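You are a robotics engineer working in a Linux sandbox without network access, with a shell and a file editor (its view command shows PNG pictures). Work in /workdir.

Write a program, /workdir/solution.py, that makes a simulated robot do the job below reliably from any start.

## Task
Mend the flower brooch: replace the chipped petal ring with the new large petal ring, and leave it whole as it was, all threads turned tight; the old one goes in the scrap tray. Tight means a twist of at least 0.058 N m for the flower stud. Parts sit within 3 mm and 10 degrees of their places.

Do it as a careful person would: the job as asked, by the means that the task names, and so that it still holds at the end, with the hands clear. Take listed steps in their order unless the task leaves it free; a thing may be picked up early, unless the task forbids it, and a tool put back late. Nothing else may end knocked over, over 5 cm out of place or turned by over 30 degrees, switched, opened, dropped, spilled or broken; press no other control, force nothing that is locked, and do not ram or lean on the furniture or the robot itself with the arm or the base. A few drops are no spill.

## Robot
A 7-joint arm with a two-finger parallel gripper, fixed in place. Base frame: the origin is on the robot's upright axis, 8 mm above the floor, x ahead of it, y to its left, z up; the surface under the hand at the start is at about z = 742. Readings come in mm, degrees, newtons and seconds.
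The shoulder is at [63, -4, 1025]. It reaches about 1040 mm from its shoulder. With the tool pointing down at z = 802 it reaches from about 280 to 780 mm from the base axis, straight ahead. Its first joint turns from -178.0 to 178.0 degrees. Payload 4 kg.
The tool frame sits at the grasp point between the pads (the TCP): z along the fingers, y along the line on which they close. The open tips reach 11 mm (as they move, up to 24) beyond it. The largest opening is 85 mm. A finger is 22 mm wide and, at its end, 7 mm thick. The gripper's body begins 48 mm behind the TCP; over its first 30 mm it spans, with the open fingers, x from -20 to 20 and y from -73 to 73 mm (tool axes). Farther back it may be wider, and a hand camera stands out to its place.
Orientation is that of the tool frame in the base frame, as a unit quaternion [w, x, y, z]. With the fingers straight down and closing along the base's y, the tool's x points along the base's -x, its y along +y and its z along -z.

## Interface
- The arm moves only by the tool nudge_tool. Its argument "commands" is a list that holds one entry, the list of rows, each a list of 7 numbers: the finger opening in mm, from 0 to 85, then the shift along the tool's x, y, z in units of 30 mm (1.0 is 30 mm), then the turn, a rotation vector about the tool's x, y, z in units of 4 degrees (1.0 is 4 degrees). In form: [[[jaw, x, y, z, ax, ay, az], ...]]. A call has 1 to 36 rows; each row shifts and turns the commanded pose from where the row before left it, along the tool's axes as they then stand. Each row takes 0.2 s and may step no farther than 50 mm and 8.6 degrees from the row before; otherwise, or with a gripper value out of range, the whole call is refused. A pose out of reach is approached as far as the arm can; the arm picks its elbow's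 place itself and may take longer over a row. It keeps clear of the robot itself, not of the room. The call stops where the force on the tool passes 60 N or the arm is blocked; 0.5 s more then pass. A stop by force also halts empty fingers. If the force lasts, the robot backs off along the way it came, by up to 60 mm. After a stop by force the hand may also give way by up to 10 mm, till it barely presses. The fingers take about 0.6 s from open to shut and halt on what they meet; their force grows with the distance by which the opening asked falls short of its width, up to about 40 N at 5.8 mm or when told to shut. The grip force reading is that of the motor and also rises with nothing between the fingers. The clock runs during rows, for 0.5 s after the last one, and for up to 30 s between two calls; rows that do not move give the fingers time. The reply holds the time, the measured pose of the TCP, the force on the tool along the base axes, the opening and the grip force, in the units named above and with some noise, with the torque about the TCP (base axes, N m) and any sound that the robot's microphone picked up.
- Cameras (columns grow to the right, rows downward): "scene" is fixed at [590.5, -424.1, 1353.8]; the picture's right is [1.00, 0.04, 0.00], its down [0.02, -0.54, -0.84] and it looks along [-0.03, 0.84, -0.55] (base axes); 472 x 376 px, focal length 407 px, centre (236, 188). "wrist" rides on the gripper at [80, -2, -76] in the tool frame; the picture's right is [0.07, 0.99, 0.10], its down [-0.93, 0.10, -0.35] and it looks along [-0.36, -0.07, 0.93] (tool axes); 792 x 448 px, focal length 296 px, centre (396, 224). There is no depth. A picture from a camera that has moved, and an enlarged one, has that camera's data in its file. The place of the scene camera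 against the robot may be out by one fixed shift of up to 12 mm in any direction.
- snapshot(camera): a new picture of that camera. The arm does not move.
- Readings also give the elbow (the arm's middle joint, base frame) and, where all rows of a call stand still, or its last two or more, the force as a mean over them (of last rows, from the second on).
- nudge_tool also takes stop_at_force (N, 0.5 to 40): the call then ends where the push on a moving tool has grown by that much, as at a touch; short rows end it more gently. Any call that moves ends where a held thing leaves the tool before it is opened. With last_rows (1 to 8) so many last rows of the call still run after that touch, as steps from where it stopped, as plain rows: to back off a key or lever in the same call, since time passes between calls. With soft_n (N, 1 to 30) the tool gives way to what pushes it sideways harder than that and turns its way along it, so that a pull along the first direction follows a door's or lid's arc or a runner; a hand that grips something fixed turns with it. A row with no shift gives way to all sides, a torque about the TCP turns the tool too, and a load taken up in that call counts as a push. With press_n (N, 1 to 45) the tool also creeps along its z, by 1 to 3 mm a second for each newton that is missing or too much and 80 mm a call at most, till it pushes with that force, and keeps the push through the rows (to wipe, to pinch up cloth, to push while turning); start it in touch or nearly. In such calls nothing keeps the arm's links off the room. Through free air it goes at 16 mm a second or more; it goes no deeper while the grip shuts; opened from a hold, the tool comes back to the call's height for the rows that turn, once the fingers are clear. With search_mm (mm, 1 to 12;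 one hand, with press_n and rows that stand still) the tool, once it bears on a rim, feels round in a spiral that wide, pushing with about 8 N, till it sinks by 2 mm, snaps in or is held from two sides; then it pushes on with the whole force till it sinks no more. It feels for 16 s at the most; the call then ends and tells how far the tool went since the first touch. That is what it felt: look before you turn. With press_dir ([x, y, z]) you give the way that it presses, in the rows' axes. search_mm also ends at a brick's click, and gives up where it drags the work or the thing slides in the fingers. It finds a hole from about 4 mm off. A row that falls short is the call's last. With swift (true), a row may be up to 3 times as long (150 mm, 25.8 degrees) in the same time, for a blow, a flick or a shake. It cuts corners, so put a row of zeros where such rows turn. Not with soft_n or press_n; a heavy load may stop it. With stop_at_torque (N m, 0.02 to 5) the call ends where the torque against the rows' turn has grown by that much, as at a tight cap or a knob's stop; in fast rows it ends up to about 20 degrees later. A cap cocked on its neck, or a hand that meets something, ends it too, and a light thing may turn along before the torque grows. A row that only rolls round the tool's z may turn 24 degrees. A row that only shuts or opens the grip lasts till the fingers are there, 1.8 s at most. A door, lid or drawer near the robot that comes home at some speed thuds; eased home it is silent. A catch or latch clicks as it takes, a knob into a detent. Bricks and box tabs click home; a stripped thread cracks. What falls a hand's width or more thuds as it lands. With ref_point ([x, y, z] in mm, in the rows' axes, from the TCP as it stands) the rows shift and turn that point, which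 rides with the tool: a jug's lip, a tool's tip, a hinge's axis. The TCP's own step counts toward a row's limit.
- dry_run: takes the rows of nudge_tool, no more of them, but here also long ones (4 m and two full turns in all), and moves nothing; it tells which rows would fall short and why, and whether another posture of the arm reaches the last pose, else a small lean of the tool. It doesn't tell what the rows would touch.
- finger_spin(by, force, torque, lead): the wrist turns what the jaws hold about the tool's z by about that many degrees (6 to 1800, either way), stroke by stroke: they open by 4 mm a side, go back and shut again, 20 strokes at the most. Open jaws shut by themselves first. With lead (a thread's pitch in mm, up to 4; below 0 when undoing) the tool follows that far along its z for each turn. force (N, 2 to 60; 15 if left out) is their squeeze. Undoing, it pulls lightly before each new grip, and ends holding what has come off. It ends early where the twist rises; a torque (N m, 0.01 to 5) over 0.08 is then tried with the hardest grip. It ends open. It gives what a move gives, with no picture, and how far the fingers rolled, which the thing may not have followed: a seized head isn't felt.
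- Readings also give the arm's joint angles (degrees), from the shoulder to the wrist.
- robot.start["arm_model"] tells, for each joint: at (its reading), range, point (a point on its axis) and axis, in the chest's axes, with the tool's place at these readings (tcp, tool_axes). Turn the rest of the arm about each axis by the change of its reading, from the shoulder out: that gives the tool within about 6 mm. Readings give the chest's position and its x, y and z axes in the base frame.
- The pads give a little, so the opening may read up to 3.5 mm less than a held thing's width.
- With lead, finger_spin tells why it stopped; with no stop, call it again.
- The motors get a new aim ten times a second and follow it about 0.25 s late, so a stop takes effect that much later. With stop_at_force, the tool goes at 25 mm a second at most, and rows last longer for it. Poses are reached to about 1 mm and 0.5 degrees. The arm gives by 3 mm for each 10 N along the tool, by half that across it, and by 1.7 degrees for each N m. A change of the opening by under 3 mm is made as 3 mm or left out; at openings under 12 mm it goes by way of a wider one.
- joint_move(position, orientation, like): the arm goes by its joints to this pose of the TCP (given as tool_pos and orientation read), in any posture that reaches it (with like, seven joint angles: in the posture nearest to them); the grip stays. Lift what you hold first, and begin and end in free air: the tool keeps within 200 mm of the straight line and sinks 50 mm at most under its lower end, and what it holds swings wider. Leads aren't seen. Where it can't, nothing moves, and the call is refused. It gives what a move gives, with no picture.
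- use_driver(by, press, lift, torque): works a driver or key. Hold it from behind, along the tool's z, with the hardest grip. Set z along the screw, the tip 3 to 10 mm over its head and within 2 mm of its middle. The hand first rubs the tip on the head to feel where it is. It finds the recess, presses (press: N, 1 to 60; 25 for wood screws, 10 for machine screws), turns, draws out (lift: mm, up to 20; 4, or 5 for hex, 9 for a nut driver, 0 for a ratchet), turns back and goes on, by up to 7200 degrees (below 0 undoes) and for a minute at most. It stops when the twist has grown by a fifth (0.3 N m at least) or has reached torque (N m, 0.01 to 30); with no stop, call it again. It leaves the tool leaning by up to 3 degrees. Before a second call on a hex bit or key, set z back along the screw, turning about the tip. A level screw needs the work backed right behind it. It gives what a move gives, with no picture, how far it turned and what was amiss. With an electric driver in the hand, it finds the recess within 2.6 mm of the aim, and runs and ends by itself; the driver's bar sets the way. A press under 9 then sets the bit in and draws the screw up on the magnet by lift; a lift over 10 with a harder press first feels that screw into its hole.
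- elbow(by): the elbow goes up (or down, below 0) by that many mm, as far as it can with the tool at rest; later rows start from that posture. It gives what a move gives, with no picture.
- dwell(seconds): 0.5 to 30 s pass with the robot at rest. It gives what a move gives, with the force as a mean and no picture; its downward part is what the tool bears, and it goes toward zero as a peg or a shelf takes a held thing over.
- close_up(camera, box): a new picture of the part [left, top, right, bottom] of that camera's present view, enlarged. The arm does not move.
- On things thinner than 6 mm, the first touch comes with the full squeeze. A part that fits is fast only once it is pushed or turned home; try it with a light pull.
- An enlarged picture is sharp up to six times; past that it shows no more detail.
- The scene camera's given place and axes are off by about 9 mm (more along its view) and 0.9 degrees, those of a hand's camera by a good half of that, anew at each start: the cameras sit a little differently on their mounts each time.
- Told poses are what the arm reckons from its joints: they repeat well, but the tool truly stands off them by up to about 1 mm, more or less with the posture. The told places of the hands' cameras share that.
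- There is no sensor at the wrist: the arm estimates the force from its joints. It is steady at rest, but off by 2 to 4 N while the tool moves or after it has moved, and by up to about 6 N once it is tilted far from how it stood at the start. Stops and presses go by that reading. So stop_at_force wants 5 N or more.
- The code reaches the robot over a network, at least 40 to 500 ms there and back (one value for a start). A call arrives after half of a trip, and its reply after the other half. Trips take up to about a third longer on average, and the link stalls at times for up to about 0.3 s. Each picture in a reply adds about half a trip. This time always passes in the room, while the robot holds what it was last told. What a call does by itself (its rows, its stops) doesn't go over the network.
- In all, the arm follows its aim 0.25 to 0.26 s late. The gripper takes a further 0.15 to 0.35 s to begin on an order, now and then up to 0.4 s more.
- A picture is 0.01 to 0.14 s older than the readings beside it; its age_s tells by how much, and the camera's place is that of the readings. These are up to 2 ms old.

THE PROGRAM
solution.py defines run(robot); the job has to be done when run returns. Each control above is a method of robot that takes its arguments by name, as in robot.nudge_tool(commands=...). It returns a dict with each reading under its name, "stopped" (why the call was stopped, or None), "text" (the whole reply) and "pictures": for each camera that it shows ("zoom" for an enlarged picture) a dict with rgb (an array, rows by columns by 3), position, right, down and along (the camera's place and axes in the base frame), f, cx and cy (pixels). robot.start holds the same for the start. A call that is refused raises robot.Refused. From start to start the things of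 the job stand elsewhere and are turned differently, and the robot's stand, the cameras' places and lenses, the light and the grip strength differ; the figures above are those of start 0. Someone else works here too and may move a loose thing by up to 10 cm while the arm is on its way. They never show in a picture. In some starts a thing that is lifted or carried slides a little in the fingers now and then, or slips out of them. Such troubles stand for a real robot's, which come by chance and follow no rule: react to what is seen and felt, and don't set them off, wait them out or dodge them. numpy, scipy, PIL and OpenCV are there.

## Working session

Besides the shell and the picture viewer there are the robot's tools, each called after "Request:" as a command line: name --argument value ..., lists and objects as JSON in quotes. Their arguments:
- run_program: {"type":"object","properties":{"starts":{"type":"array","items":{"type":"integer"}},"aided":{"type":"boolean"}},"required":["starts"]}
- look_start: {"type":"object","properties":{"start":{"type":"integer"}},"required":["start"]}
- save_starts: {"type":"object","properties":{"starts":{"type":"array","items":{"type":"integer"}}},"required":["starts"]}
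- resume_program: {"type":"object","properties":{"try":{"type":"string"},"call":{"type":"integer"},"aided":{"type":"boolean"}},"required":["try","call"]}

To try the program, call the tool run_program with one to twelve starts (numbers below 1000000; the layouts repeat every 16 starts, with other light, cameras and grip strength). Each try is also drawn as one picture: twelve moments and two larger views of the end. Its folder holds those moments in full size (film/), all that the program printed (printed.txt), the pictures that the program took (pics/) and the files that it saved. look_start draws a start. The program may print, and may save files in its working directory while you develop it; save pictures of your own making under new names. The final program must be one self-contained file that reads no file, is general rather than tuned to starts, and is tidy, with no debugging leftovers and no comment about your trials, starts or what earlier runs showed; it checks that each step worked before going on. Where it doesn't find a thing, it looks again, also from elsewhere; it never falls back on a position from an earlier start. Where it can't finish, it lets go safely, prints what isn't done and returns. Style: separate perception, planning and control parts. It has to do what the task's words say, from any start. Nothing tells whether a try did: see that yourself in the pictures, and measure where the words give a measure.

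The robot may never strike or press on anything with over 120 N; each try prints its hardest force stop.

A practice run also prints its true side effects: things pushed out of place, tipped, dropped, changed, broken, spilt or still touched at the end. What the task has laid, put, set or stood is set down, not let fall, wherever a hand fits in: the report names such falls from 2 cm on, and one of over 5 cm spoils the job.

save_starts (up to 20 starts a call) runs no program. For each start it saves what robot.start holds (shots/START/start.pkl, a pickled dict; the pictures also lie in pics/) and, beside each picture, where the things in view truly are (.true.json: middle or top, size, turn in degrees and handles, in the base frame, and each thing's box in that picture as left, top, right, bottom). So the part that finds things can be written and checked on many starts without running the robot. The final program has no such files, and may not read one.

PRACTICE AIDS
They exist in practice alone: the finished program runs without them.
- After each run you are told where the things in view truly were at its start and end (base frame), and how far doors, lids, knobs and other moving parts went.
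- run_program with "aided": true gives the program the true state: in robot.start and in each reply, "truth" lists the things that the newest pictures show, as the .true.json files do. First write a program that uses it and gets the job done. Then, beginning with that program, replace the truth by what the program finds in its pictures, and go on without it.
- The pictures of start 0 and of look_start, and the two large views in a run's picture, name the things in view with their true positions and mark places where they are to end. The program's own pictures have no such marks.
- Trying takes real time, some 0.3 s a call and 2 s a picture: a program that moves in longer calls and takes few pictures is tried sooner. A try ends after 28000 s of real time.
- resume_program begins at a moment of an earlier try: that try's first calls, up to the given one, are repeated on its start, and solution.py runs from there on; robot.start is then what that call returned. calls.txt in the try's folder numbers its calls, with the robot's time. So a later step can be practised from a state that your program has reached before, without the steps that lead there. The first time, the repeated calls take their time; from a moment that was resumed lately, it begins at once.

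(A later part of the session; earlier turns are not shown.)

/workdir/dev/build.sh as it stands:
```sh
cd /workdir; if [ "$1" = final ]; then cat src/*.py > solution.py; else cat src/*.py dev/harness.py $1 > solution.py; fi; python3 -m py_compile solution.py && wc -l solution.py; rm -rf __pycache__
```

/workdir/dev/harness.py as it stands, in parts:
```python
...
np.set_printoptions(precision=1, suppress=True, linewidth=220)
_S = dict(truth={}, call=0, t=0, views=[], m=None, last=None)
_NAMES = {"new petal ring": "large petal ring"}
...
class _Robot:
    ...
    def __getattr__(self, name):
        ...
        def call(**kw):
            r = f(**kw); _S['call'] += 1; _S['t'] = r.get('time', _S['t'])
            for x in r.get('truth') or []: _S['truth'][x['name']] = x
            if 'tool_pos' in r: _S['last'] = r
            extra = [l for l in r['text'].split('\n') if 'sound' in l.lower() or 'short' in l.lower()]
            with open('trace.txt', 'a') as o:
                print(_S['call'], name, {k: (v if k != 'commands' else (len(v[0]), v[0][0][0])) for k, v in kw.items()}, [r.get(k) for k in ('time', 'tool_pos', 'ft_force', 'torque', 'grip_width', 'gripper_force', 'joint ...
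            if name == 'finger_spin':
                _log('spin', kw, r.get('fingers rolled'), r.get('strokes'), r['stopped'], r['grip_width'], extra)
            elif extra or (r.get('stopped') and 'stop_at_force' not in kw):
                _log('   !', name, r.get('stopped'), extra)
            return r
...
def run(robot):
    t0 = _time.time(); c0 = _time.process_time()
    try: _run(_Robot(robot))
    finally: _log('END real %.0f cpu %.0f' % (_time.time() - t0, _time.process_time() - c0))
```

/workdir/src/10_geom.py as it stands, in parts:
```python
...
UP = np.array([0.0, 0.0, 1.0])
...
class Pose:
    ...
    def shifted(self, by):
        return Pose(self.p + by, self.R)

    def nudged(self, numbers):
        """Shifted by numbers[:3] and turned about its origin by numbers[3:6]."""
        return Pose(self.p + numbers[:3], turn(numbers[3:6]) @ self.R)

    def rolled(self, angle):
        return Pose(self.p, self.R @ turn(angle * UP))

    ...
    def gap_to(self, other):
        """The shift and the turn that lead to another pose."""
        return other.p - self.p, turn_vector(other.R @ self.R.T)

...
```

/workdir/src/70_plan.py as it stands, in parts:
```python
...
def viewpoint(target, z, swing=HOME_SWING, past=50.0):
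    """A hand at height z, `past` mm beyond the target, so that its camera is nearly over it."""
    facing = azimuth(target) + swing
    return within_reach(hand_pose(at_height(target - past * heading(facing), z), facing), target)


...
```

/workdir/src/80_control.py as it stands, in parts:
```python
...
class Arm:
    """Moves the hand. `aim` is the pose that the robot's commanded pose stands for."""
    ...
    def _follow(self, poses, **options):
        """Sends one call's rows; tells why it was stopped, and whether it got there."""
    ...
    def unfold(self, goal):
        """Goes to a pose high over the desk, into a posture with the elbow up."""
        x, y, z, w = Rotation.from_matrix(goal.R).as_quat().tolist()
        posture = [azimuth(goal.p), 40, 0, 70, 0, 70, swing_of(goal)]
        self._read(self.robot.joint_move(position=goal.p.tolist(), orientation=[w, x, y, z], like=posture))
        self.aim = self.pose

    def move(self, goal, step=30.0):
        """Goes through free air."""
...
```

Request:
run_program --starts '[4,1]' --aided true

```text
start 4: the program ran to its end; ended at 785 s after 365 calls; force stops 0; side effects: none; picture: runs/008_start4/film.png
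truly, at the start (base frame, mm): brooch vise middle [511.0, 437.0, 795.0], turned -91.0 degrees; large petal ring middle [647.0, 244.0, 768.0], turned -29.0 degrees; small petal ring middle [511.0, 437.0, 828.0], turned -91.0 degrees; flower stud middle [511.0, 437.0, 840.0], turned -91.0 degrees; chipped petal ring middle [511.0, 437.0, 820.0], turned -91.0 degrees; brooch scrap top [331.0, 502.0, 755.0], turned -55.0 degrees; petal holder middle [646.0, 258.0, 760.0], turned -35.0 degrees; scrap tray middle [331.0, 502.0, 762.0], turned -55.0 degrees
truly, at the end (base frame, mm): brooch vise middle [511.0, 437.0, 795.0], turned -91.0 degrees; large petal ring middle [512.0, 437.0, 820.0], turned -1.0 degrees; small petal ring middle [511.0, 437.0, 828.0], turned -91.0 degrees; flower stud middle [511.0, 437.0, 840.0], turned -23.0 degrees; chipped petal ring middle [333.0, 503.0, 761.0], turned -20.0 degrees; brooch scrap top [331.0, 502.0, 755.0], turned -55.0 degrees; scrap tray middle [331.0, 502.0, 762.0], turned -55.0 degrees; petal holder middle [646.0, 258.0, 760.0], turned -35.0 degrees; label printer print button middle [702.0, 721.0, 839.0], slid to -0.0 (shut 0.0, open 2.0); leaflet middle [851.0, 596.0, 946.0], turned -39.0 degrees; label printer power button middle [649.0, 764.0, 839.0], slid to -0.0 (shut 0.0, open 2.0); label printer middle [687.0, 756.0, 794.0], turned -39.0 degrees; label printer lid middle [722.0, 800.0, 849.0], turned to -0.0 degrees (shut 0.0, open 100.0)
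truly, parts that move: label printer print button slides from 0 (shut) to 2 (open) mm: -0 at the start, -0 to -0 on the way, -0 at the end; label printer power button slides from 0 (shut) to 2 (open) mm: -0 at the start, -0 to -0 on the way, -0 at the end; label printer lid turns from 0 (shut) to 100 (open) degrees: -0 at the start, -0 to -0 on the way, -0 at the end; code scanner power button slides from 0 (shut) to 2 (open) mm: -0 at the start, -0 to -0 on the way, -0 at the end; seal embosser handle turns from 0 (shut) to 18 (open) degrees: -0 at the start, -0 to -0 on the way, -0 at the end
RR [ 0.9  0.6 -0.9] yaw -0.1 (true yaw -91.0 tilt 1)
[262 529s]   lower -> -0.8 F [0.3, -0.4, 1.7]
[265 532s]   meas small [265] [511.8 436.7 827.5] yaw -90.8 tilt 0.1 [0.89]  ERR [ 0.8  0.7 -0.5] yaw 0.2 (true yaw -91.0 tilt 0)
[272 538s]   meas flower [268, 272] [450.5 542.9 760.5] yaw -0.0 tilt 0.4 [0.85, 0.86]  ERR [ 0.5 -0.1  0.5] yaw -8.0 (true yaw 98.0 tilt 0)
[272 538s] PICK flower stud
[278 544s]   meas flower [278] [450.1 543.4 759.6] yaw 0.0 tilt 0.2 [0.78]  ERR [ 0.1  0.4 -0.4] yaw -8.0 (true yaw 98.0 tilt 0)
[281 549s]   meas flower [281] [450.3 543.7 791. ] yaw 0.0 tilt 0.4 [0.71] HELD [-1.1  0.1 20.7] tilt 1.1 w 14.1 ERR [ 0.3  0.7 -1. ] yaw -7.0 (true yaw 97.0 tilt 1)
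[281 549s] MOUNT
[287 559s]   meas flower [287] [511.  436.2 863.8] yaw -171.1 tilt 0.3 [0.68] HELD [-0.9  0.1 20.7] tilt 0.9 w 14.1 ERR [ 1.  -0.8 -1.2] yaw -7.1 (true yaw -74.0 tilt 0)
[293 567s]   lower -> -1.4 F [0.2, -2.2, 1.8]
[294 567s]   meas flower [294] [511.9 436.4 843.1] yaw -171.0 tilt 0.5 [0.72] HELD [-1.1 -0.1 20.7] tilt 0.8 w 14.1 ERR [ 0.9 -0.6 -0.9] yaw -7.0 (true yaw -74.0 tilt 0)
[294 567s] SCREW
[295 630s] spin {'by': 1800, 'lead': 0.7, 'force': 15, 'torque': 0.1} 980.0 6 None 21.7 []
[303 638s]   meas flower [300, 303] [511.8 436.8 842.2] yaw 180.0 tilt 0.4 [0.77, 0.7]  ERR [ 0.8 -0.2  0.2] yaw 18.0 (true yaw 27.0 tilt 0)
[311 644s]   meas flower [308, 311] [511.6 436.9 842.2] yaw -180.0 tilt 0.4 [0.79, 0.7]  ERR [ 0.6 -0.1  0.2] yaw 18.0 (true yaw 27.0 tilt 0)
[311 644s] SCREW
[322 658s]   meas flower [322] [511.8 436.5 841.6] yaw -180.0 tilt 0.3 [0.77]  ERR [ 0.8 -0.5 -0.4] yaw 18.0 (true yaw 27.0 tilt 0)
[323 722s] spin {'by': 1800, 'lead': 0.7, 'force': 15, 'torque': 0.1} 980.0 6 None 21.7 []
[332 730s]   meas flower [329, 332] [511.8 436.9 840. ] yaw -180.0 tilt 0.6 [0.78, 0.72]  ERR [ 0.8 -0.1  0. ] yaw 17.0 (true yaw 118.0 tilt 0)
[340 736s]   meas flower [337, 340] [511.8 437.1 839.9] yaw -180.0 tilt 0.8 [0.78, 0.72]  ERR [ 0.8  0.1 -0.1] yaw 17.0 (true yaw 118.0 tilt 0)
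[340 736s] SCREW
[354 754s]   meas flower [354] [511.7 436.4 839.4] yaw 180.0 tilt 0.3 [0.71]  ERR [ 0.7 -0.6 -0.6] yaw 17.0 (true yaw 118.0 tilt 0)
[355 770s] spin {'by': 1800, 'lead': 0.7, 'force': 15, 'torque': 0.1} 129.0 3 the twist at the wrist rose to the torque asked for 21.7 []
[364 780s]   meas flower [361, 364] [511.7 436.9 839.8] yaw -180.0 tilt 0.5 [0.81, 0.68]  ERR [ 0.7 -0.1 -0.2] yaw -22.0 (true yaw -23.0 tilt 0)
The brooch is mended.
[365 785s] END real 850 cpu 36

start 1: the program ran to its end; ended at 195 s after 80 calls; force stops 0; side effects: none; picture: runs/008_start1/film.png
truly, at the start (base frame, mm): brooch vise middle [501.0, 263.0, 802.0], turned -77.0 degrees; large petal ring middle [698.0, 138.0, 775.0], turned 53.0 degrees; small petal ring middle [501.0, 263.0, 836.0], turned -77.0 degrees; flower stud middle [501.0, 263.0, 848.0], turned -77.0 degrees; chipped petal ring middle [501.0, 263.0, 828.0], turned -77.0 degrees; brooch scrap top [383.0, 412.0, 762.0], turned -70.0 degrees; scrap tray middle [383.0, 412.0, 769.0], turned -70.0 degrees
truly, at the end (base frame, mm): brooch vise middle [501.0, 263.0, 802.0], turned -77.0 degrees; large petal ring middle [698.0, 138.0, 775.0], turned 53.0 degrees; small petal ring middle [501.0, 263.0, 836.0], turned -77.0 degrees; flower stud middle [501.0, 263.0, 850.0], turned 27.0 degrees; chipped petal ring middle [501.0, 263.0, 828.0], turned -77.0 degrees; brooch scrap top [383.0, 412.0, 762.0], turned -70.0 degrees; scrap tray middle [383.0, 412.0, 769.0], turned -70.0 degrees; petal holder middle [684.0, 149.0, 767.0], turned -25.0 degrees; label printer print button middle [752.0, 599.0, 846.0], slid to -0.0 (shut 0.0, open 2.0); label printer power button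 middle [700.0, 643.0, 846.0], slid to -0.0 (shut 0.0, open 2.0)
truly, parts that move: label printer print button slides from 0 (shut) to 2 (open) mm: -0 at the start, -0 to -0 on the way, -0 at the end; label printer power button slides from 0 (shut) to 2 (open) mm: -0 at the start, -0 to -0 on the way, -0 at the end; label printer lid turns from 0 (shut) to 100 (open) degrees: -0 at the start, -0 to -0 on the way, -0 at the end
 short by 8.0 mm and 5.0 degrees)']
[66 175s]    ! nudge_tool None ['out of reach, approached as far as the arm can: row 1 (row 1: joint 6, 7 at its end (1 is at the shoulder); short by 8.0 mm and 5.0 degrees)']
[67 176s]    ! nudge_tool None ['out of reach, approached as far as the arm can: row 1 (row 1: joint 6, 7 at its end (1 is at the shoulder); short by 8.0 mm and 5.0 degrees)']
[68 177s]    ! nudge_tool None ['out of reach, approached as far as the arm can: row 1 (row 1: joint 6, 7 at its end (1 is at the shoulder); short by 8.0 mm and 5.0 degrees)']
[69 178s]    ! nudge_tool None ['out of reach, approached as far as the arm can: row 1 (row 1: joint 6, 7 at its end (1 is at the shoulder); short by 7.0 mm and 4.0 degrees)']
[70 179s]    ! nudge_tool None ['out of reach, approached as far as the arm can: row 1 (row 1: joint 6, 7 at its end (1 is at the shoulder); short by 5.0 mm and 3.0 degrees)']
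[71 180s]    ! nudge_tool None ['out of reach, approached as far as the arm can: row 1 (row 1: joint 6, 7 at its end (1 is at the shoulder); short by 4.0 mm and 2.0 degrees)']
Trying again: the arm does not reach there.
[72 184s] RECOVER
[73 185s]    ! nudge_tool None ['out of reach, approached as far as the arm can: row 1 (row 1: joint 6, 7 at its end (1 is at the shoulder); short by 9.0 mm and 4.0 degrees)']
[74 186s]    ! nudge_tool None ['out of reach, approached as far as the arm can: row 1 (row 1: joint 6, 7 at its end (1 is at the shoulder); short by 9.0 mm and 4.0 degrees)']
[75 187s]    ! nudge_tool None ['out of reach, approached as far as the arm can: row 1 (row 1: joint 6, 7 at its end (1 is at the shoulder); short by 9.0 mm and 4.0 degrees)']
[76 188s]    ! nudge_tool None ['out of reach, approached as far as the arm can: row 1 (row 1: joint 6, 7 at its end (1 is at the shoulder); short by 9.0 mm and 4.0 degrees)']
[77 189s]    ! nudge_tool None ['out of reach, approached as far as the arm can: row 1 (row 1: joint 6, 7 at its end (1 is at the shoulder); short by 7.0 mm and 3.0 degrees)']
[78 190s]    ! nudge_tool None ['out of reach, approached as far as the arm can: row 1 (row 1: joint 6, 7 at its end (1 is at the shoulder); short by 5.0 mm and 2.0 degrees)']
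[79 191s]    ! nudge_tool None ['out of reach, approached as far as the arm can: row 1 (row 1: joint 6, 7 at its end (1 is at the shoulder); short by 4.0 mm and 2.0 degrees)']
Trying again: the arm does not reach there.
Not done: the arm does not reach there.
[80 195s] END real 184 cpu 11
```

```bash
cd /workdir; wc -l src/*; cut -c1-210 runs/008_start4/printed.txt | head -64; echo; head -20 runs/008_start1/printed.txt | cut -c1-220;  sed -n 1,58p runs/008_start1/trace.txt | grep -v -e close_up -e snapshot | sed -E 's/^([0-9]+ [a-z_]+).*(\[[^][]*\]), (None|.[a-z ].*)\] \[.*/\1 \2/' | cut -c1-120 | awk 'NR%2==0'
```

```text
   18 src/00_head.py
   87 src/10_geom.py
   87 src/20_solids.py
   62 src/30_view.py
  144 src/40_fit.py
  105 src/50_things.py
  167 src/60_find.py
  140 src/70_plan.py
  114 src/80_control.py
  340 src/90_job.py
 1264 total
[2 1s] FIND_BROOCH
[22 31s] cal [ 4.  -2.6  6.5] size 0.998 [511.6 436.7 751.4] yaw -90.8 tilt 0.0 ERR [ 0.6 -0.3 -0.2] yaw 0.2 (true yaw -91.0 tilt 0)
[25 41s]   box scrap tray 25 None TRUE [331.0, 502.0, 762.0] yaw -55.0 tilt 0
[27 47s]   box scrap tray 27 [332.3 501.6 751.4] yaw 125.1 tilt 0.0 ERR [  1.3  -0.4 -10.6] yaw 0.1 (true yaw -55.0 tilt 0)
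[29 54s]   spot new 29 400 [array([647.6, 244.7, 768. ])] TRUE [647.0, 244.0, 768.0] yaw -29.0 tilt 6
[36 68s]   meas flower [33, 36] [511.9 436.8 840.2] yaw -90.0 tilt 1.2 [0.8, 0.65]  ERR [ 0.9 -0.2  0.2] yaw 1.0 (true yaw -91.0 tilt 0)
[36 68s] UNSCREW
[51 84s]   meas flower [51] [511.5 437.1 839.5] yaw -90.0 tilt 0.4 [0.72]  ERR [ 0.5  0.1 -0.5] yaw 1.0 (true yaw -91.0 tilt 0)
[52 146s] spin {'by': -1800, 'lead': -0.7, 'force': 25} -810.0 5 None 22.8 []
[61 160s]   meas flower [58, 61] [511.6 437.2 840.4] yaw -90.0 tilt 0.6 [0.82, 0.68]  ERR [ 0.6  0.2 -0.6] yaw -10.0 (true yaw 10.0 tilt 0)
[61 160s] UNSCREW
[72 172s]   meas flower [72] [511.4 437.  841.2] yaw -90.0 tilt 0.4 [0.73]  ERR [0.4 0.  0.2] yaw -10.0 (true yaw 10.0 tilt 0)
[73 235s] spin {'by': -1800, 'lead': -0.7, 'force': 25} -810.0 5 None 21.7 []
[82 249s]   meas flower [79, 82] [511.6 436.9 842.8] yaw -90.0 tilt 0.1 [0.76, 0.67]  ERR [ 0.6 -0.1 -0.2] yaw -18.0 (true yaw 108.0 tilt 0)
[82 249s] UNSCREW
[90 259s]   meas flower [90] [511.3 437.  842.5] yaw -90.0 tilt 0.4 [0.71]  ERR [ 0.3  0.  -0.5] yaw -18.0 (true yaw 108.0 tilt 0)
[91 303s] spin {'by': -1800, 'lead': -0.7, 'force': 25} -630.0 4 it has come off its thread and is still held 14.1 []
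[93 306s]   meas flower [93] [512.  437.2 880.7] yaw -90.0 tilt 0.6 [0.64] HELD [-0.3 -0.3 20.5] tilt 1.0 w 14.1 ERR [ 1.   0.2 -0.3] yaw -17.0 (true yaw 17.0 tilt 0)
[98 324s] SET_DOWN [449.9 544.7 751.4]
[101 333s]   meas flower [101] [450.1 544.4 786.8] yaw -9.8 tilt 0.7 [0.73] HELD [-0.4 -0.6 20.7] tilt 1.8 w 14.1 ERR [ 0.1  1.4 -1.2] yaw -17.8 (true yaw 98.0 tilt 1)
[103 338s]   lower -> -0.8 F [-0.6, -0.3, 1.6]
[106 340s]   meas flower [106] [450.1 543.2 759.5] yaw -9.8 tilt 0.1 [0.88]  ERR [ 0.1  0.2 -0.5] yaw -17.8 (true yaw 98.0 tilt 0)
[114 348s]   meas small [111, 114] [511.4 437.6 827.5] yaw -90.6 tilt 0.2 [0.93, 0.88]  ERR [ 0.4  0.6 -0.5] yaw 0.4 (true yaw -91.0 tilt 0)
[114 348s] PICK small petal ring
[127 359s]   meas small [127] [511.3 437.6 827.6] yaw -90.7 tilt 0.3 [0.83]  ERR [ 0.3  0.6 -0.4] yaw 0.3 (true yaw -91.0 tilt 0)
[130 364s]   meas small [130] [511.4 437.8 858.9] yaw -90.6 tilt 0.6 [0.82] HELD [ 0.1  0.1 22.6] tilt 0.5 w 34.6 ERR [ 0.4  0.8 -1.1] yaw 0.4 (true yaw -91.0 tilt 0)
[134 373s] SET_DOWN [613.6 375.2 751.4]
[137 382s]   meas small [137] [613.4 375.8 784.3] yaw -99.7 tilt 0.6 [0.85] HELD [ 0.  -0.1 22.7] tilt 0.6 w 34.6 ERR [ 0.4  0.8 -0.7] yaw 0.3 (true yaw -100.0 tilt 0)
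[139 387s]   lower -> -0.5 F [-0.7, -0.3, 0.9]
[142 390s]   meas small [142] [613.8 375.5 755. ] yaw -100.2 tilt 0.1 [0.93]  ERR [ 0.8  0.5 -1. ] yaw -0.2 (true yaw -100.0 tilt 0)
[150 398s]   meas chipped [147, 150] [511.4 437.6 819.9] yaw -90.7 tilt 0.2 [0.79, 0.76]  ERR [ 0.4  0.6 -0.1] yaw 0.3 (true yaw -91.0 tilt 0)
[150 398s] PICK chipped petal ring
[163 410s]   meas chipped [163] [511.2 437.7 820.1] yaw -90.7 tilt 0.1 [0.77]  ERR [0.2 0.7 0.1] yaw 0.3 (true yaw -91.0 tilt 0)
[166 414s]   meas chipped [166] [511.7 438.3 851.3] yaw -90.6 tilt 0.4 [0.81] HELD [-0.7 -0.3 19.3] tilt 0.6 w 50.5 ERR [ 0.7  0.3 -0.7] yaw 0.4 (true yaw -91.0 tilt 0)
[169 418s]   box scrap tray 169 [333.3 503.6 751.4] yaw 125.2 tilt 0.0 ERR [  2.3   1.6 -10.6] yaw 0.2 (true yaw -55.0 tilt 0)
[169 418s] SET_DOWN [333.3 503.6 755.4]
[172 422s]   meas chipped [172] [332.4 502.8 791.5] yaw -19.6 tilt 0.7 [0.86] HELD [-0.7 -0.1 19.5] tilt 0.5 w 50.5 ERR [-0.6  0.8 -0.5] yaw 0.4 (true yaw -20.0 tilt 1)
[174 427s]   lower -> -0.7 F [0.2, -1.0, 0.1]
[177 430s]   meas chipped [177] [332.7 502.9 759.9] yaw -19.5 tilt 0.1 [0.88]  ERR [-0.3 -0.1 -1.1] yaw 0.5 (true yaw -20.0 tilt 0)
[181 436s]   box petal holder 181 [646.8 257.6 751.4] yaw 55.2 tilt 0.0 ERR [ 0.8 -0.4 -8.6] yaw 0.2 (true yaw -35.0 tilt 0)
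[184 439s]   meas new [180, 184] [647.7 244.2 767.8] yaw 15.8 tilt 6.1 [0.86, 0.88]  ERR [ 0.7  0.2 -0.2] yaw -0.2 (true yaw -29.0 tilt 6)
[184 439s] PICK new petal ring
[197 450s]   meas new [197] [647.6 244.3 767.7] yaw 15.8 tilt 6.0 [0.84]  ERR [ 0.6  0.3 -0.3] yaw -0.2 (true yaw -29.0 tilt 6)
[200 455s]   meas new [200] [647.6 243.8 800.6] yaw 15.7 tilt 6.4 [0.77] HELD [ 0.2  0.  18.1] tilt 0.5 w 50.5 ERR [ 0.6  0.8 -0.4] yaw -0.3 (true yaw -29.0 tilt 7)
[200 455s] MOUNT
[206 463s]   meas new [206] [512.1 437.5 860.4] yaw 43.8 tilt 0.2 [0.78] HELD [ 0.1  0.1 18.1] tilt 0.6 w 50.5 ERR [ 0.1  0.5 -0.6] yaw -0.2 (true yaw -1.0 tilt 0)
[213 475s]   lower -> -0.2 F [0.1, -0.9, 2.5]
[216 478s]   meas new [216] [511.7 436.5 820.2] yaw 44.2 tilt 0.2 [0.79]  ERR [0.7 0.5 0.2] yaw 0.2 (true yaw -1.0 tilt 0)
[223 484s]   meas small [219, 223] [613.9 375.1 755.6] yaw -100.2 tilt 0.6 [0.94, 0.94]  ERR [ 0.9  0.1 -0.4] yaw -0.2 (true yaw -100.0 tilt 0)
[223 484s] PICK small petal ring
[236 496s]   meas small [236] [613.7 375.7 754.8] yaw -100.2 tilt 0.2 [0.91]  ERR [ 0.7  0.7 -1.2] yaw -0.2 (true yaw -100.0 tilt 0)
[239 500s]   meas small [239] [613.7 376.1 787.3] yaw -100.3 tilt 0.5 [0.83] HELD [-0.4 -0.2 23.1] tilt 1.3 w 34.6 ERR [ 0.7  1.1 -0.7] yaw -0.3 (true yaw -100.0 tilt 0)
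[239 500s] MOUNT
[245 507s]   meas small [245] [511.1 437.4 859.5] yaw -90.8 tilt 0.1 [0.82] HELD [-0.7 -0.1 23.2] tilt 1.3 w 34.6 ERR [ 0.1  0.4 -0.5] yaw 0.2 (true yaw -91.0 tilt 1)
[249 514s]   lower -> 5.7 F [0.0, 0.1, 2.3]
Trying again: the small petal ring did not go on the post.
[249 514s] RECOVER
[250 515s] MOUNT
[255 518s]   meas small [255] [511.9 436.6 861.1] yaw -91.1 tilt 1.5 [0.81] HELD [-0.4 -0.4 22.8] tilt 3.0 w 34.6 ERR [ 0.9  0.6 -0.9] yaw -0.1 (true yaw -91.0 tilt 1)
[262 529s]   lower -> -0.8 F [0.3, -0.4, 1.7]
[265 532s]   meas small [265] [511.8 436.7 827.5] yaw -90.8 tilt 0.1 [0.89]  ERR [ 0.8  0.7 -0.5] yaw 0.2 (true yaw -91.0 tilt 0)
[272 538s]   meas flower [268, 272] [450.5 542.9 760.5] yaw -0.0 tilt 0.4 [0.85, 0.86]  ERR [ 0.5 -0.1  0.5] yaw -8.0 (true yaw 98.0 tilt 0)
[272 538s] PICK flower stud
[278 544s]   meas flower [278] [450.1 543.4 759.6] yaw 0.0 tilt 0.2 [0.78]  ERR [ 0.1  0.4 -0.4] yaw -8.0 (true yaw 98.0 tilt 0)

[2 1s] FIND_BROOCH
[22 40s] cal [ 1.4 -5.8  1.8] size 1.020 [501.4 262.6 757.7] yaw -76.8 tilt 0.0 ERR [ 0.4 -0.4  0.1] yaw 0.2 (true yaw -77.0 tilt 0)
[24 49s]   box scrap tray 24 [715.1 605.3 757.7] yaw 139.7 tilt 0.0 ERR [332.1 193.3 -11.3] yaw 29.7 (true yaw -70.0 tilt 0)
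[26 52s]   spot new 26 400 [array([707.4, 132.6, 763. ])] TRUE [698.0, 138.0, 775.0] yaw 53.0 tilt 3
[32 68s]   meas flower [30, 32] [501.3 262.4 848.3] yaw -90.0 tilt 0.6 [0.75, 0.68]  ERR [ 0.3 -0.6  0.3] yaw -13.0 (true yaw -77.0 tilt 0)
[32 68s] UNSCREW
[46 87s]   meas flower [46] [501.5 262.9 847.8] yaw -90.0 tilt 0.4 [0.71]  ERR [ 0.5 -0.1 -0.2] yaw -13.0 (true yaw -77.0 tilt 0)
[47 151s] spin {'by': -1800, 'lead': -0.7, 'force': 25} -830.0 5 None 22.0 []
[49 155s]    ! nudge_tool None ['out of reach, approached as far as the arm can: row 6 (row 6: joint 6, 7 at its end (1 is at the shoulder); short by 7.0 mm and 7.0 degrees)']
[50 156s]    ! nudge_tool None ['out of reach, approached as far as the arm can: row 1 (row 1: joint 6, 7 at its end (1 is at the shoulder); short by 8.0 mm and 7.0 degrees)']
[51 157s]    ! nudge_tool None ['out of reach, approached as far as the arm can: row 1 (row 1: joint 6, 7 at its end (1 is at the shoulder); short by 8.0 mm and 7.0 degrees)']
[52 158s]    ! nudge_tool None ['out of reach, approached as far as the arm can: row 1 (row 1: joint 6, 7 at its end (1 is at the shoulder); short by 8.0 mm and 7.0 degrees)']
[53 160s]    ! nudge_tool None ['out of reach, approached as far as the arm can: row 1 (row 1: joint 6, 7 at its end (1 is at the shoulder); short by 6.0 mm and 5.0 degrees)']
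[54 161s]    ! nudge_tool None ['out of reach, approached as far as the arm can: row 1 (row 1: joint 6, 7 at its end (1 is at the shoulder); short by 4.0 mm and 4.0 degrees)']
[55 162s]    ! nudge_tool None ['out of reach, approached as far as the arm can: row 1 (row 1: joint 6, 7 at its end (1 is at the shoulder); short by 3.0 mm and 3.0 degrees)']
Trying again: the arm does not reach there.
[56 164s] RECOVER
[57 165s]    ! nudge_tool None ['out of reach, approached as far as the arm can: row 1 (row 1: joint 6, 7 at its end (1 is at the shoulder); short by 7.0 mm and 5.0 degrees)']
[58 166s]    ! nudge_tool None ['out of reach, approached as far as the arm can: row 1 (row 1: joint 6, 7 at its end (1 is at the shoulder); short by 7.0 mm and 5.0 degrees)']
[59 167s]    ! nudge_tool None ['out of reach, approached as far as the arm can: row 1 (row 1: joint 6, 7 at its end (1 is at the shoulder); short by 8.0 mm and 5.0 degrees)']
3 nudge_tool [48.1, 16.7, 0.0, 92.5, 0.0, 70.8, 131.8]
7 nudge_tool [24.4, 35.5, -6.8, 65.8, 4.0, 79.0, 149.6]
11 nudge_tool [39.3, 36.6, 15.1, 85.3, -10.7, 59.7, 69.1]
15 nudge_tool [25.3, 41.3, 20.3, 82.7, -38.1, 73.1, 38.8]
19 nudge_tool [65.6, 49.7, 66.0, 87.5, -46.5, 73.8, -112.7]
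23 nudge_tool [27.9, 33.1, -1.8, 67.9, 0.7, 78.8, 151.4]
27 nudge_tool [66.1, 48.2, 58.9, 81.6, -41.6, 73.6, -88.3]
31 nudge_tool [62.8, 45.1, 58.0, 87.0, -39.5, 70.3, -78.6]
34 nudge_tool [60.3, 43.9, 52.9, 87.8, -37.5, 67.3, -59.8]
36 nudge_tool [60.1, 44.6, 52.6, 88.3, -38.1, 66.3, -59.9]
38 nudge_tool [60.0, 44.7, 52.6, 88.0, -37.9, 66.5, -60.1]
40 nudge_tool [59.4, 45.2, 51.4, 89.5, -39.1, 64.2, -58.5]
42 nudge_tool [59.4, 45.4, 51.5, 89.1, -39.0, 64.9, -59.2]
44 nudge_tool [59.5, 45.7, 51.5, 88.9, -38.7, 64.7, -59.0]
47 finger_spin [1.3, 49.0, -53.1, 86.6, 40.8, 64.8, 167.5]
49 nudge_tool [4.7, 86.7, -117.6, 80.9, 91.0, 117.4, 175.3]
51 nudge_tool [4.7, 86.6, -117.6, 80.9, 91.0, 117.4, 175.3]
53 nudge_tool [4.6, 86.6, -117.5, 81.0, 90.9, 117.3, 175.2]
55 nudge_tool [4.6, 86.6, -117.5, 81.0, 90.9, 117.3, 175.2]
57 nudge_tool [4.4, 86.5, -117.4, 80.6, 90.0, 117.7, 175.4]
```

View /workdir/runs/008_start4/film.png

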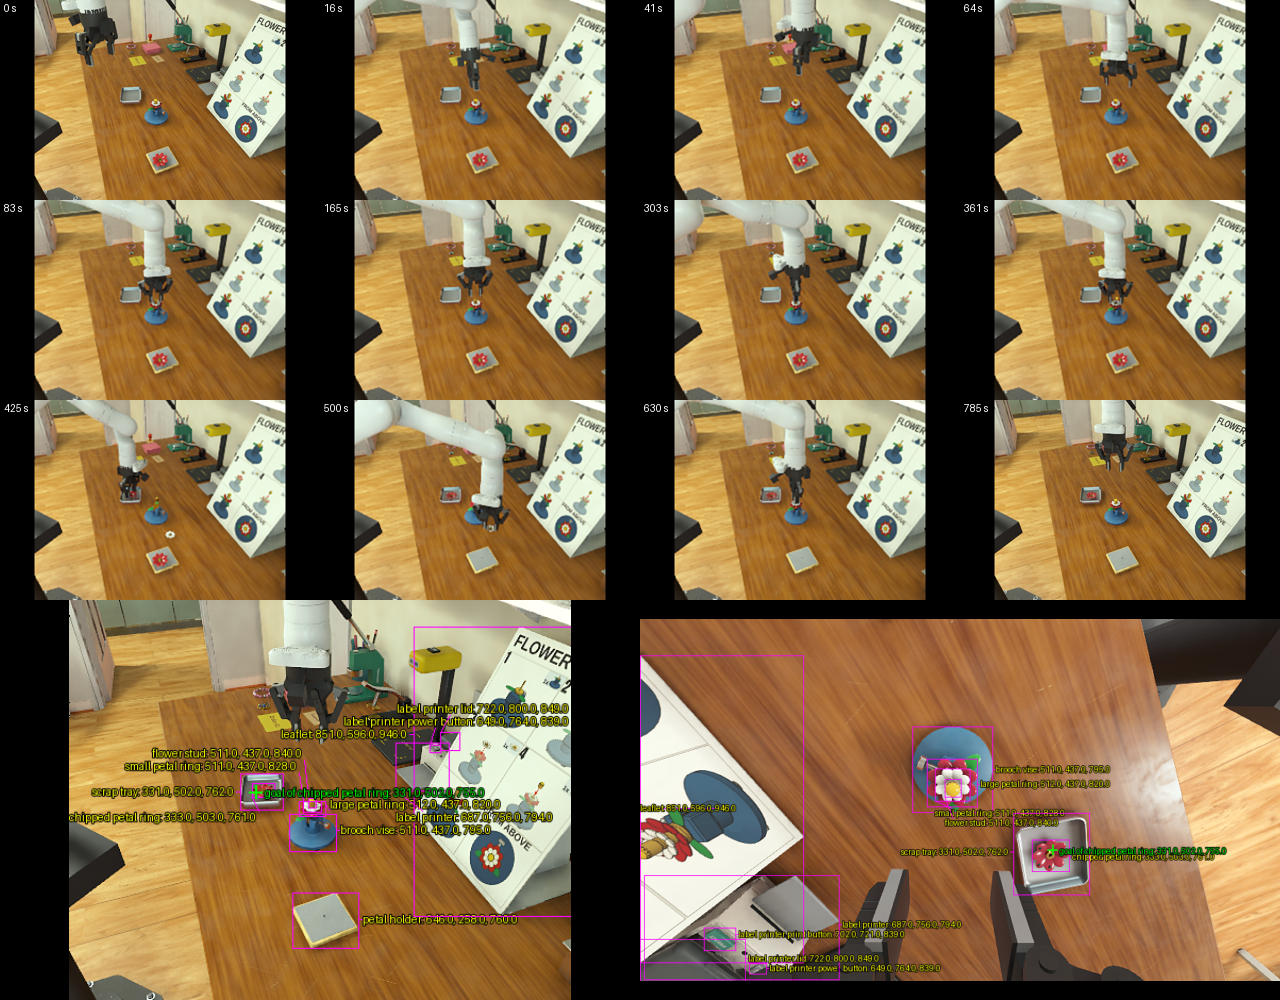

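```bash
cd /workdir && cat > dev/tr.py <<'E'
import sys,re,ast
d,a,b=sys.argv[1],int(sys.argv[2]),int(sys.argv[3]); every=int(sys.argv[4]) if len(sys.argv)>4 else 1
k=0
for l in open(f'/workdir/runs/{d}/trace.txt'):
    m=re.match(r'(\d+) (\w+) (\{.*?\}) (\[.*\]) (\[.*\])$',l.strip())
    if not m: continue
    n=int(m[1])
    if not a<=n<=b or m[2] in('close_up','snapshot'): continue
    k+=1
    if k%every: continue
    try: r=ast.literal_eval(m[4])
    except Exception: print(l[:200]); continue
    kw=ast.literal_eval(m[3])
    print(n,m[2][:5],kw.get('commands',''),'F' if 'stop_at_force' in kw else '',r[1],r[2],r[4],[round(x) for x in r[6]],(r[7] or '')[:60])
E
python3 dev/tr.py 008_start4 36 54; python3 dev/tr.py 008_start4 114 126;  python3 dev/tr.py 008_start4 244 262; python3 dev/tr.py 008_start4 55 365 16 | sed -E 's/\[[^]]*\] \[[^]]*\]//'
```

```text
37 nudge (2, 27.073747263302224)  [511.6, 437.0, 892.0] [-0.4, -0.5, 0.7] 27.4 [54, 52, 26, 56, -21, 75, -102] 
38 nudge (4, 27.073747263302224)  [512.0, 436.9, 891.7] [-0.1, -0.8, 0.6] 27.4 [52, 51, 21, 57, -18, 74, -83] 
39 nudge (2, 27.073747263302224)  [511.8, 437.1, 880.3] [0.2, -1.8, 0.8] 27.4 [53, 52, 22, 58, -20, 72, -82] 
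40 nudge (2, 27.073747263302224)  [511.9, 437.0, 873.8] [0.4, -0.8, 0.5] 27.4 [53, 52, 22, 59, -20, 72, -82] 
41 nudge (1, 27.073747263302224)  [512.7, 436.2, 874.1] [-0.3, -0.2, 0.0] 27.4 [53, 52, 23, 59, -20, 72, -83] 
42 nudge (1, 27.073747263302224)  [510.8, 437.0, 873.4] [-0.2, -1.8, 0.0] 27.4 [53, 52, 22, 58, -20, 72, -83] 
43 nudge (1, 27.073747263302224)  [512.4, 435.7, 872.9] [-0.4, -1.9, 0.5] 27.4 [53, 52, 22, 59, -20, 72, -82] 
44 nudge (1, 27.073747263302224)  [511.8, 435.7, 873.3] [0.9, -1.6, 0.1] 27.4 [53, 52, 22, 59, -19, 72, -82] 
45 nudge (5, 27.073747263302224) F [511.8, 436.7, 859.7] [0.4, -0.5, 1.5] 27.4 [53, 53, 22, 60, -20, 70, -82] 
46 nudge (2, 27.073747263302224)  [511.9, 436.6, 860.0] [0.5, -0.6, 1.5] 27.4 [53, 53, 22, 60, -20, 70, -82] 
47 nudge (1, 27.073747263302224)  [512.4, 435.5, 859.9] [-0.2, -0.1, 1.0] 27.4 [53, 53, 22, 60, -20, 70, -82] 
48 nudge (1, 27.073747263302224)  [511.6, 436.5, 859.1] [-0.2, -0.6, 0.9] 27.4 [53, 53, 22, 60, -20, 70, -82] 
49 nudge (1, 27.073747263302224)  [512.3, 436.9, 859.8] [-0.5, -0.9, -0.2] 27.4 [53, 53, 22, 59, -20, 70, -82] 
50 nudge (1, 27.073747263302224)  [512.1, 436.9, 859.7] [-0.3, -1.2, -0.2] 27.4 [53, 53, 22, 59, -20, 70, -82] 
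52 finge   [511.6, 436.2, 861.9] [0.1, 0.4, -0.2] 22.8 [27, 58, -41, 58, 35, 74, 158] 
53 nudge (5, 22.8)  [512.0, 436.3, 890.1] [0.6, -1.1, 1.0] 22.8 [28, 57, -42, 55, 34, 78, 159] 
54 nudge (36, 22.8)  [495.6, 482.8, 890.5] [0.1, -1.8, 1.1] 22.8 [54, 55, 17, 49, -14, 78, -104] 
115 nudge (2, 47.13632314928625)  [511.0, 437.8, 870.2] [-0.6, -1.0, 0.9] 47.5 [48, 52, 11, 58, -9, 71, -107] 
116 nudge (2, 47.13632314928625)  [511.1, 437.6, 864.7] [-0.7, -0.7, 0.9] 47.5 [48, 52, 10, 58, -9, 70, -107] 
117 nudge (1, 47.13632314928625)  [510.9, 437.8, 863.9] [-0.6, -0.7, 0.9] 47.5 [48, 52, 10, 58, -9, 70, -107] 
118 nudge (1, 47.13632314928625)  [510.8, 437.8, 863.8] [-0.6, -0.8, 1.0] 47.5 [48, 52, 10, 58, -9, 70, -107] 
119 nudge (1, 47.13632314928625)  [511.8, 436.8, 864.1] [-1.2, -0.8, 0.9] 47.5 [48, 52, 11, 59, -9, 70, -107] 
120 nudge (1, 47.13632314928625)  [511.8, 437.8, 863.9] [-0.8, -1.0, 0.8] 47.5 [48, 52, 10, 58, -9, 70, -107] 
121 nudge (5, 47.13632314928625) F [512.2, 437.7, 849.5] [0.4, 0.4, 1.3] 47.5 [48, 53, 10, 59, -9, 68, -107] 
122 nudge (2, 47.13632314928625)  [512.2, 437.7, 849.7] [0.5, 0.3, 1.4] 47.5 [48, 53, 10, 59, -9, 68, -107] 
123 nudge (1, 47.13632314928625)  [510.6, 438.0, 849.9] [1.3, -0.2, 1.4] 47.5 [48, 53, 10, 59, -9, 69, -107] 
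124 nudge (1, 47.13632314928625)  [511.4, 437.7, 850.4] [0.3, 0.0, 1.6] 47.5 [49, 53, 11, 60, -9, 68, -107] 
125 nudge (1, 47.13632314928625)  [511.7, 436.4, 850.2] [0.5, 0.5, 0.5] 47.5 [48, 53, 11, 59, -9, 69, -107] 
126 nudge (1, 47.13632314928625)  [511.2, 437.9, 850.0] [0.3, 0.5, 0.0] 47.5 [48, 53, 10, 59, -9, 69, -107] 
244 nudge (2, 30.13632314928625)  [511.0, 437.1, 882.7] [-0.1, 0.1, 2.0] 34.6 [47, 52, 5, 56, -3, 73, -111] 
246 nudge (2, 30.13632314928625)  [510.9, 437.4, 867.7] [0.5, -0.6, 0.2] 34.6 [47, 52, 5, 57, -3, 71, -111] 
247 nudge (1, 30.13632314928625)  [511.5, 436.4, 868.1] [0.3, -0.3, 0.4] 34.6 [47, 52, 5, 57, -3, 71, -111] 
248 nudge (23, 30.13632314928625) F [511.8, 436.9, 857.0] [-0.5, 0.6, 2.4] 34.6 [47, 53, 5, 58, -3, 70, -111] stopped in row 14: the force on the tool changed by as much 
249 nudge (12, 30.13632314928625) F [511.7, 436.9, 856.7] [0.0, 0.1, 2.3] 34.6 [47, 53, 6, 58, -3, 69, -111] stopped in row 6: the force on the tool changed by as much a
250 nudge (3, 30.13632314928625)  [512.1, 436.0, 891.3] [0.3, -0.6, 0.1] 34.6 [47, 51, 6, 55, -3, 74, -111] 
251 nudge (3, 30.13632314928625)  [495.2, 484.0, 890.7] [-0.5, -0.4, -0.1] 34.6 [50, 55, 6, 47, -5, 78, -117] 
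253 nudge (3, 30.13632314928625)  [511.5, 436.5, 891.1] [0.1, 0.6, 0.4] 34.6 [47, 51, 6, 55, -3, 74, -111] 
254 nudge (2, 30.13632314928625)  [511.4, 436.6, 883.9] [0.4, -1.3, 0.3] 34.6 [47, 52, 6, 56, -4, 73, -111] 
256 nudge (3, 30.13632314928625)  [511.7, 436.8, 867.8] [1.2, -1.0, 2.0] 34.6 [48, 53, 7, 56, -3, 72, -112] 
257 nudge (1, 30.13632314928625)  [510.6, 437.8, 868.5] [1.4, -1.8, 1.3] 34.6 [48, 53, 7, 56, -3, 72, -112] 
258 nudge (1, 30.13632314928625)  [510.6, 437.2, 866.8] [1.5, -0.7, 0.4] 34.6 [48, 53, 7, 56, -2, 72, -112] 
259 nudge (1, 30.13632314928625)  [510.7, 437.9, 868.5] [0.8, -0.4, 0.5] 34.6 [48, 53, 7, 56, -3, 72, -112] 
260 nudge (1, 30.13632314928625)  [510.7, 437.1, 867.6] [0.2, -0.3, 0.1] 34.6 [48, 52, 7, 57, -2, 71, -112] 
261 nudge (23, 30.13632314928625) F [511.1, 437.5, 857.0] [0.7, 0.1, 2.2] 34.6 [48, 53, 7, 58, -2, 70, -112] stopped in row 13: the force on the tool changed by as much 
262 nudge (12, 30.13632314928625) F [511.4, 437.6, 849.8] [0.3, -0.4, 1.7] 34.6 [48, 54, 7, 57, -3, 70, -112] stopped in row 12: the force on the tool changed by as much 
74 nudge (5, 21.7)   21.7 [29, 57, -42, 54, 36, 80, 158] 
95 nudge (2, 0.0)   14.1 [51, 52, 18, 56, -14, 74, -107] 
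118 nudge (1, 47.13632314928625)   47.5 [48, 52, 10, 58, -9, 70, -107] 
139 nudge (10, 30.13632314928625) F  34.6 [36, 65, 6, 47, -6, 69, -109] stopped in row 9: the force on the tool changed by as much a
159 nudge (1, 63.40597424090513)   63.8 [46, 54, 5, 60, -4, 66, -110] 
182 nudge (3, 73.40597424090512)   74.1 [28, 52, 12, 54, -10, 75, -115] 
201 nudge (5, 46.40597424090513)   50.5 [23, 50, 8, 59, -12, 70, -111] 
222 nudge (4, 57.13632314928625)   57.4 [36, 62, 7, 47, -6, 71, -109] 
241 nudge (7, 30.13632314928625)   34.6 [50, 55, 7, 48, -6, 78, -116] 
261 nudge (23, 30.13632314928625) F  34.6 [48, 53, 7, 58, -2, 70, -112] stopped in row 13: the force on the tool changed by as much 
283 nudge (4, 10.073747263302225)   14.1 [51, 54, 8, 49, -6, 77, -116] 
305 nudge (3, 37.073747263302224)   36.9 [54, 55, 16, 47, -13, 79, -113] 
325 nudge (2, 21.7)   21.7 [56, 52, 30, 57, -24, 76, -160] 
347 nudge (1, 27.073747263302224)   27.0 [34, 55, -25, 55, 22, 74, 74] 
```

```bash
cd /workdir && python3 - <<'E'
p='/workdir/dev/harness.py'; s=open(p).read()
s=s.replace("r = f(**kw); _S['call'] += 1;","t0 = _time.time(); r = f(**kw); _S['real'][name] = round(_S['real'].get(name, 0) + _time.time() - t0, 1); _S['call'] += 1;").replace("m=None, last=None)","m=None, last=None, real={})").replace("_time.process_time() - c0))","_time.process_time() - c0), _S['real'])")
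open(p,'w').write(s)
E
cat > dev/x1.py <<'E'

def run(robot):
    np.set_printoptions(precision=1, suppress=True, linewidth=220)
    robot=_Robot(robot); a=Arm(robot)
    g=viewpoint(np.array([520,400,0.]),930,-80,0); a.unfold(g); a.move(g)
    def e(): s,t=g.gap_to(a.pose); return np.r_[s,t]
    def rep(n,E):
        E=np.array(E); print(n,'mean',E.mean(0),'sd',np.round(E.std(0),2).tolist(),'xy',np.linalg.norm(E[:,:2],axis=1))
    E=[]
    for i in range(14): a._follow([g.shifted(0.02*(-1)**i*UP)]); E.append(e())
    rep('tiny',E); E=[]
    for i in range(14): a._follow([g.shifted(0.15*(-1)**i*UP)]); E.append(e())
    rep('0.3',E); E=[]
    for i in range(14): a._follow([g.shifted(3*UP),g.shifted(3*UP),g.shifted(1.5*UP),g]); E.append(e())
    rep('updown',E); E=[]
    for i in range(14): a._follow([g.rolled(3*(-1)**i),g]); E.append(e())
    rep('roll',E)
    for gain in (0.3,0.6):
        E=[]
        for i in range(16):
            a.aim=g.nudged(gain*e()*[1,1,1,0,0,0]); a._follow([g]); E.append(e())
        rep('gain%.1f'%gain,E)
    E=[]
    for i in range(16):
        a.aim=g.nudged(0.6*e()*[1,1,1,0,0,0]); a._follow([g.shifted(3*UP),g.shifted(3*UP),g.shifted(1.5*UP),g]); E.append(e())
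    rep('updown gain',E); E=[]
    for i in range(24):
        g=g.shifted(-UP); a._follow([g]); E.append(e())
    rep('descend',E); print(np.array(E)[:,:3].T)
    for sw in (-100,-115,-130,-150,-100,0,100,115,130,150,100,0):
        a.move(viewpoint(np.array([520,400,0.]),930,sw,0)); print(sw,_S['last']['joint angles'])
    a.move(viewpoint(np.array([520,400,0.]),930,150,0))
    r=robot.elbow(by=200); print(r['joint angles'],r['tool_pos'],r['time']-_S['t'],r['text'][-300:])
    print(_S['real'],_S['t'],_S['call'])
E
sh dev/build.sh dev/x1.py
```

```text
1398 solution.py
```

Request:
run_program --starts '[4]' --aided true

```text
start 4: the program ran to its end; ended at 162 s after 145 calls; force stops 0; side effects: none; picture: runs/009_start4/film.png
truly, at the start (base frame, mm): brooch vise middle [511.0, 437.0, 795.0], turned -91.0 degrees; large petal ring middle [647.0, 244.0, 768.0], turned -29.0 degrees; small petal ring middle [511.0, 437.0, 828.0], turned -91.0 degrees; flower stud middle [511.0, 437.0, 840.0], turned -91.0 degrees; chipped petal ring middle [511.0, 437.0, 820.0], turned -91.0 degrees; brooch scrap top [331.0, 502.0, 755.0], turned -55.0 degrees; petal holder middle [646.0, 258.0, 760.0], turned -35.0 degrees; scrap tray middle [331.0, 502.0, 762.0], turned -55.0 degrees
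truly, at the end (base frame, mm): brooch vise middle [511.0, 437.0, 795.0], turned -91.0 degrees; large petal ring middle [647.0, 244.0, 768.0], turned -29.0 degrees; small petal ring middle [511.0, 437.0, 828.0], turned -91.0 degrees; flower stud middle [511.0, 437.0, 840.0], turned -91.0 degrees; chipped petal ring middle [511.0, 437.0, 820.0], turned -91.0 degrees; brooch scrap top [331.0, 502.0, 755.0], turned -55.0 degrees; petal holder middle [646.0, 258.0, 760.0], turned -35.0 degrees; scrap tray middle [331.0, 502.0, 762.0], turned -55.0 degrees; leaflet middle [851.0, 596.0, 946.0], turned -39.0 degrees; label printer power button middle [649.0, 764.0, 839.0], slid to -0.0 (shut 0.0, open 2.0); label printer middle [687.0, 756.0, 794.0], turned -39.0 degrees
truly, parts that move: label printer print button slides from 0 (shut) to 2 (open) mm: -0 at the start, -0 to -0 on the way, -0 at the end; label printer power button slides from 0 (shut) to 2 (open) mm: -0 at the start, -0 to -0 on the way, -0 at the end
.1 0.1 0.1 0.1 0.1 0.1 0.1 0.1 0.1]
0.3 mean [-0.1  0.1  0.6 -0.1 -0.2 -0.2] sd [0.0, 0.0, 0.0, 0.0, 0.0, 0.0] xy [0.1 0.1 0.1 0.1 0.1 0.1 0.1 0.1 0.1 0.1 0.1 0.1 0.1 0.1]
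updown mean [-0.2  0.3  0.3 -0.1 -0.2 -0.2] sd [0.19, 0.15, 0.28, 0.0, 0.0, 0.0] xy [0.1 0.2 0.2 0.3 0.3 0.4 0.4 0.4 0.5 0.4 0.4 0.4 0.5 0.8]
roll mean [ 0.1  0.2  0.3 -0.1 -0.2 -0.2] sd [0.23, 0.26, 0.38, 0.05, 0.02, 0.12] xy [0.4 0.1 0.2 0.2 0.6 0.4 0.6 0.5 0.3 0.3 0.3 0.4 0.3 0.4]
gain0.3 mean [-0.   0.1  0.1 -0.2 -0.2 -0.3] sd [0.54, 0.25, 0.18, 0.03, 0.01, 0.0] xy [0.4 0.4 0.5 0.3 0.5 0.5 0.5 0.5 0.8 0.8 0.4 0.4 0.4 0.4 1.  0.9]
gain0.6 mean [-0.1  0.  -0.1 -0.2 -0.2 -0.3] sd [0.55, 0.22, 0.49, 0.03, 0.01, 0.0] xy [0.7 0.5 1.1 0.7 0.9 0.3 0.3 0.3 0.4 0.4 0.3 0.8 0.4 0.3 0.9 0.4]
updown gain mean [ 0.  -0.   0.  -0.2 -0.2 -0.3] sd [0.35, 0.48, 0.4, 0.0, 0.0, 0.0] xy [0.7 0.4 1.1 0.5 0.3 0.3 0.1 0.4 0.5 0.4 1.  0.4 0.6 0.4 0.9 0.4]
descend mean [ 0.2 -0.3 -0.1 -0.2 -0.2 -0.3] sd [0.2, 0.18, 0.3, 0.0, 0.0, 0.0] xy [0.3 0.3 0.6 0.5 0.5 0.5 0.3 0.5 0.4 0.5 0.5 0.6 0.5 0.4 0.4 0.4 0.5 0.5 0.5 0.5 0.4 0.5 0.4 0.3]
[[ 0.1  0.1  0.4  0.1 -0.1 -0.1  0.1  0.2  0.   0.   0.1  0.   0.5  0.4  0.4  0.3  0.5  0.4  0.4  0.5  0.4  0.5  0.4  0.3]
 [-0.3 -0.3 -0.4 -0.5 -0.5 -0.5 -0.3 -0.5 -0.4 -0.5 -0.5 -0.6 -0.2 -0.1 -0.2 -0.2  0.  -0.3 -0.3  0.  -0.1 -0.1 -0.2  0. ]
 [ 0.   0.  -0.2 -0.4 -0.5  0.4  0.2 -0.1 -0.1 -0.1 -0.3 -0.3  0.1 -0.1 -0.4 -0.4 -0.4 -0.4  0.5 -0.2 -0.4  0.6  0.2  0. ]]
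-100 [46.4, 46.4, 12.5, 58.1, -9.1, 76.2, -94.8]
-115 [47.9, 46.3, 15.9, 58.5, -11.6, 76.3, -108.4]
-130 [49.3, 46.7, 19.2, 58.5, -14.0, 76.7, -121.9]
-150 [51.3, 47.1, 23.6, 58.5, -17.2, 77.3, -140.0]
-100 [46.4, 46.2, 12.4, 58.2, -9.0, 76.2, -94.6]
0 [36.6, 46.7, -9.9, 57.7, 7.6, 75.8, -4.5]
100 [27.8, 49.7, -31.5, 57.4, 24.1, 78.2, 86.1]
115 [27.1, 50.7, -34.4, 56.5, 26.6, 79.6, 99.8]
130 [26.1, 51.3, -37.5, 56.7, 29.1, 80.0, 113.7]
150 [24.6, 52.2, -41.4, 56.8, 32.2, 80.7, 132.1]
100 [27.9, 49.9, -32.2, 57.2, 25.0, 78.5, 85.8]
0 [36.5, 47.0, -10.1, 57.2, 7.5, 76.5, -4.5]
[33.3, 47.6, -18.0, 57.5, 13.8, 76.5, 141.6] [520.5, 399.9, 930.0] 0.0 [0.21, -0.04, -0.17]
grip_width: 85.1
gripper_force: 0.1
joint angles: [33.3, 47.6, -18.0, 57.5, 13.8, 76.5, 141.6]
elbow: [322.1, 164.9, 1310.0]
out of reach, approached as far as the arm can: row 1
chest position: [-0.1, -0.0, 1024.6]
chest axes: [[1.0, 0.0, 0.0], [0.0, 1.0, 0.0], [0.0, 0.0, 1.0]]
{'dwell': 0.6, 'joint_move': 6.4, 'nudge_tool': 86.9, 'elbow': 0.9} 161.8 145
```

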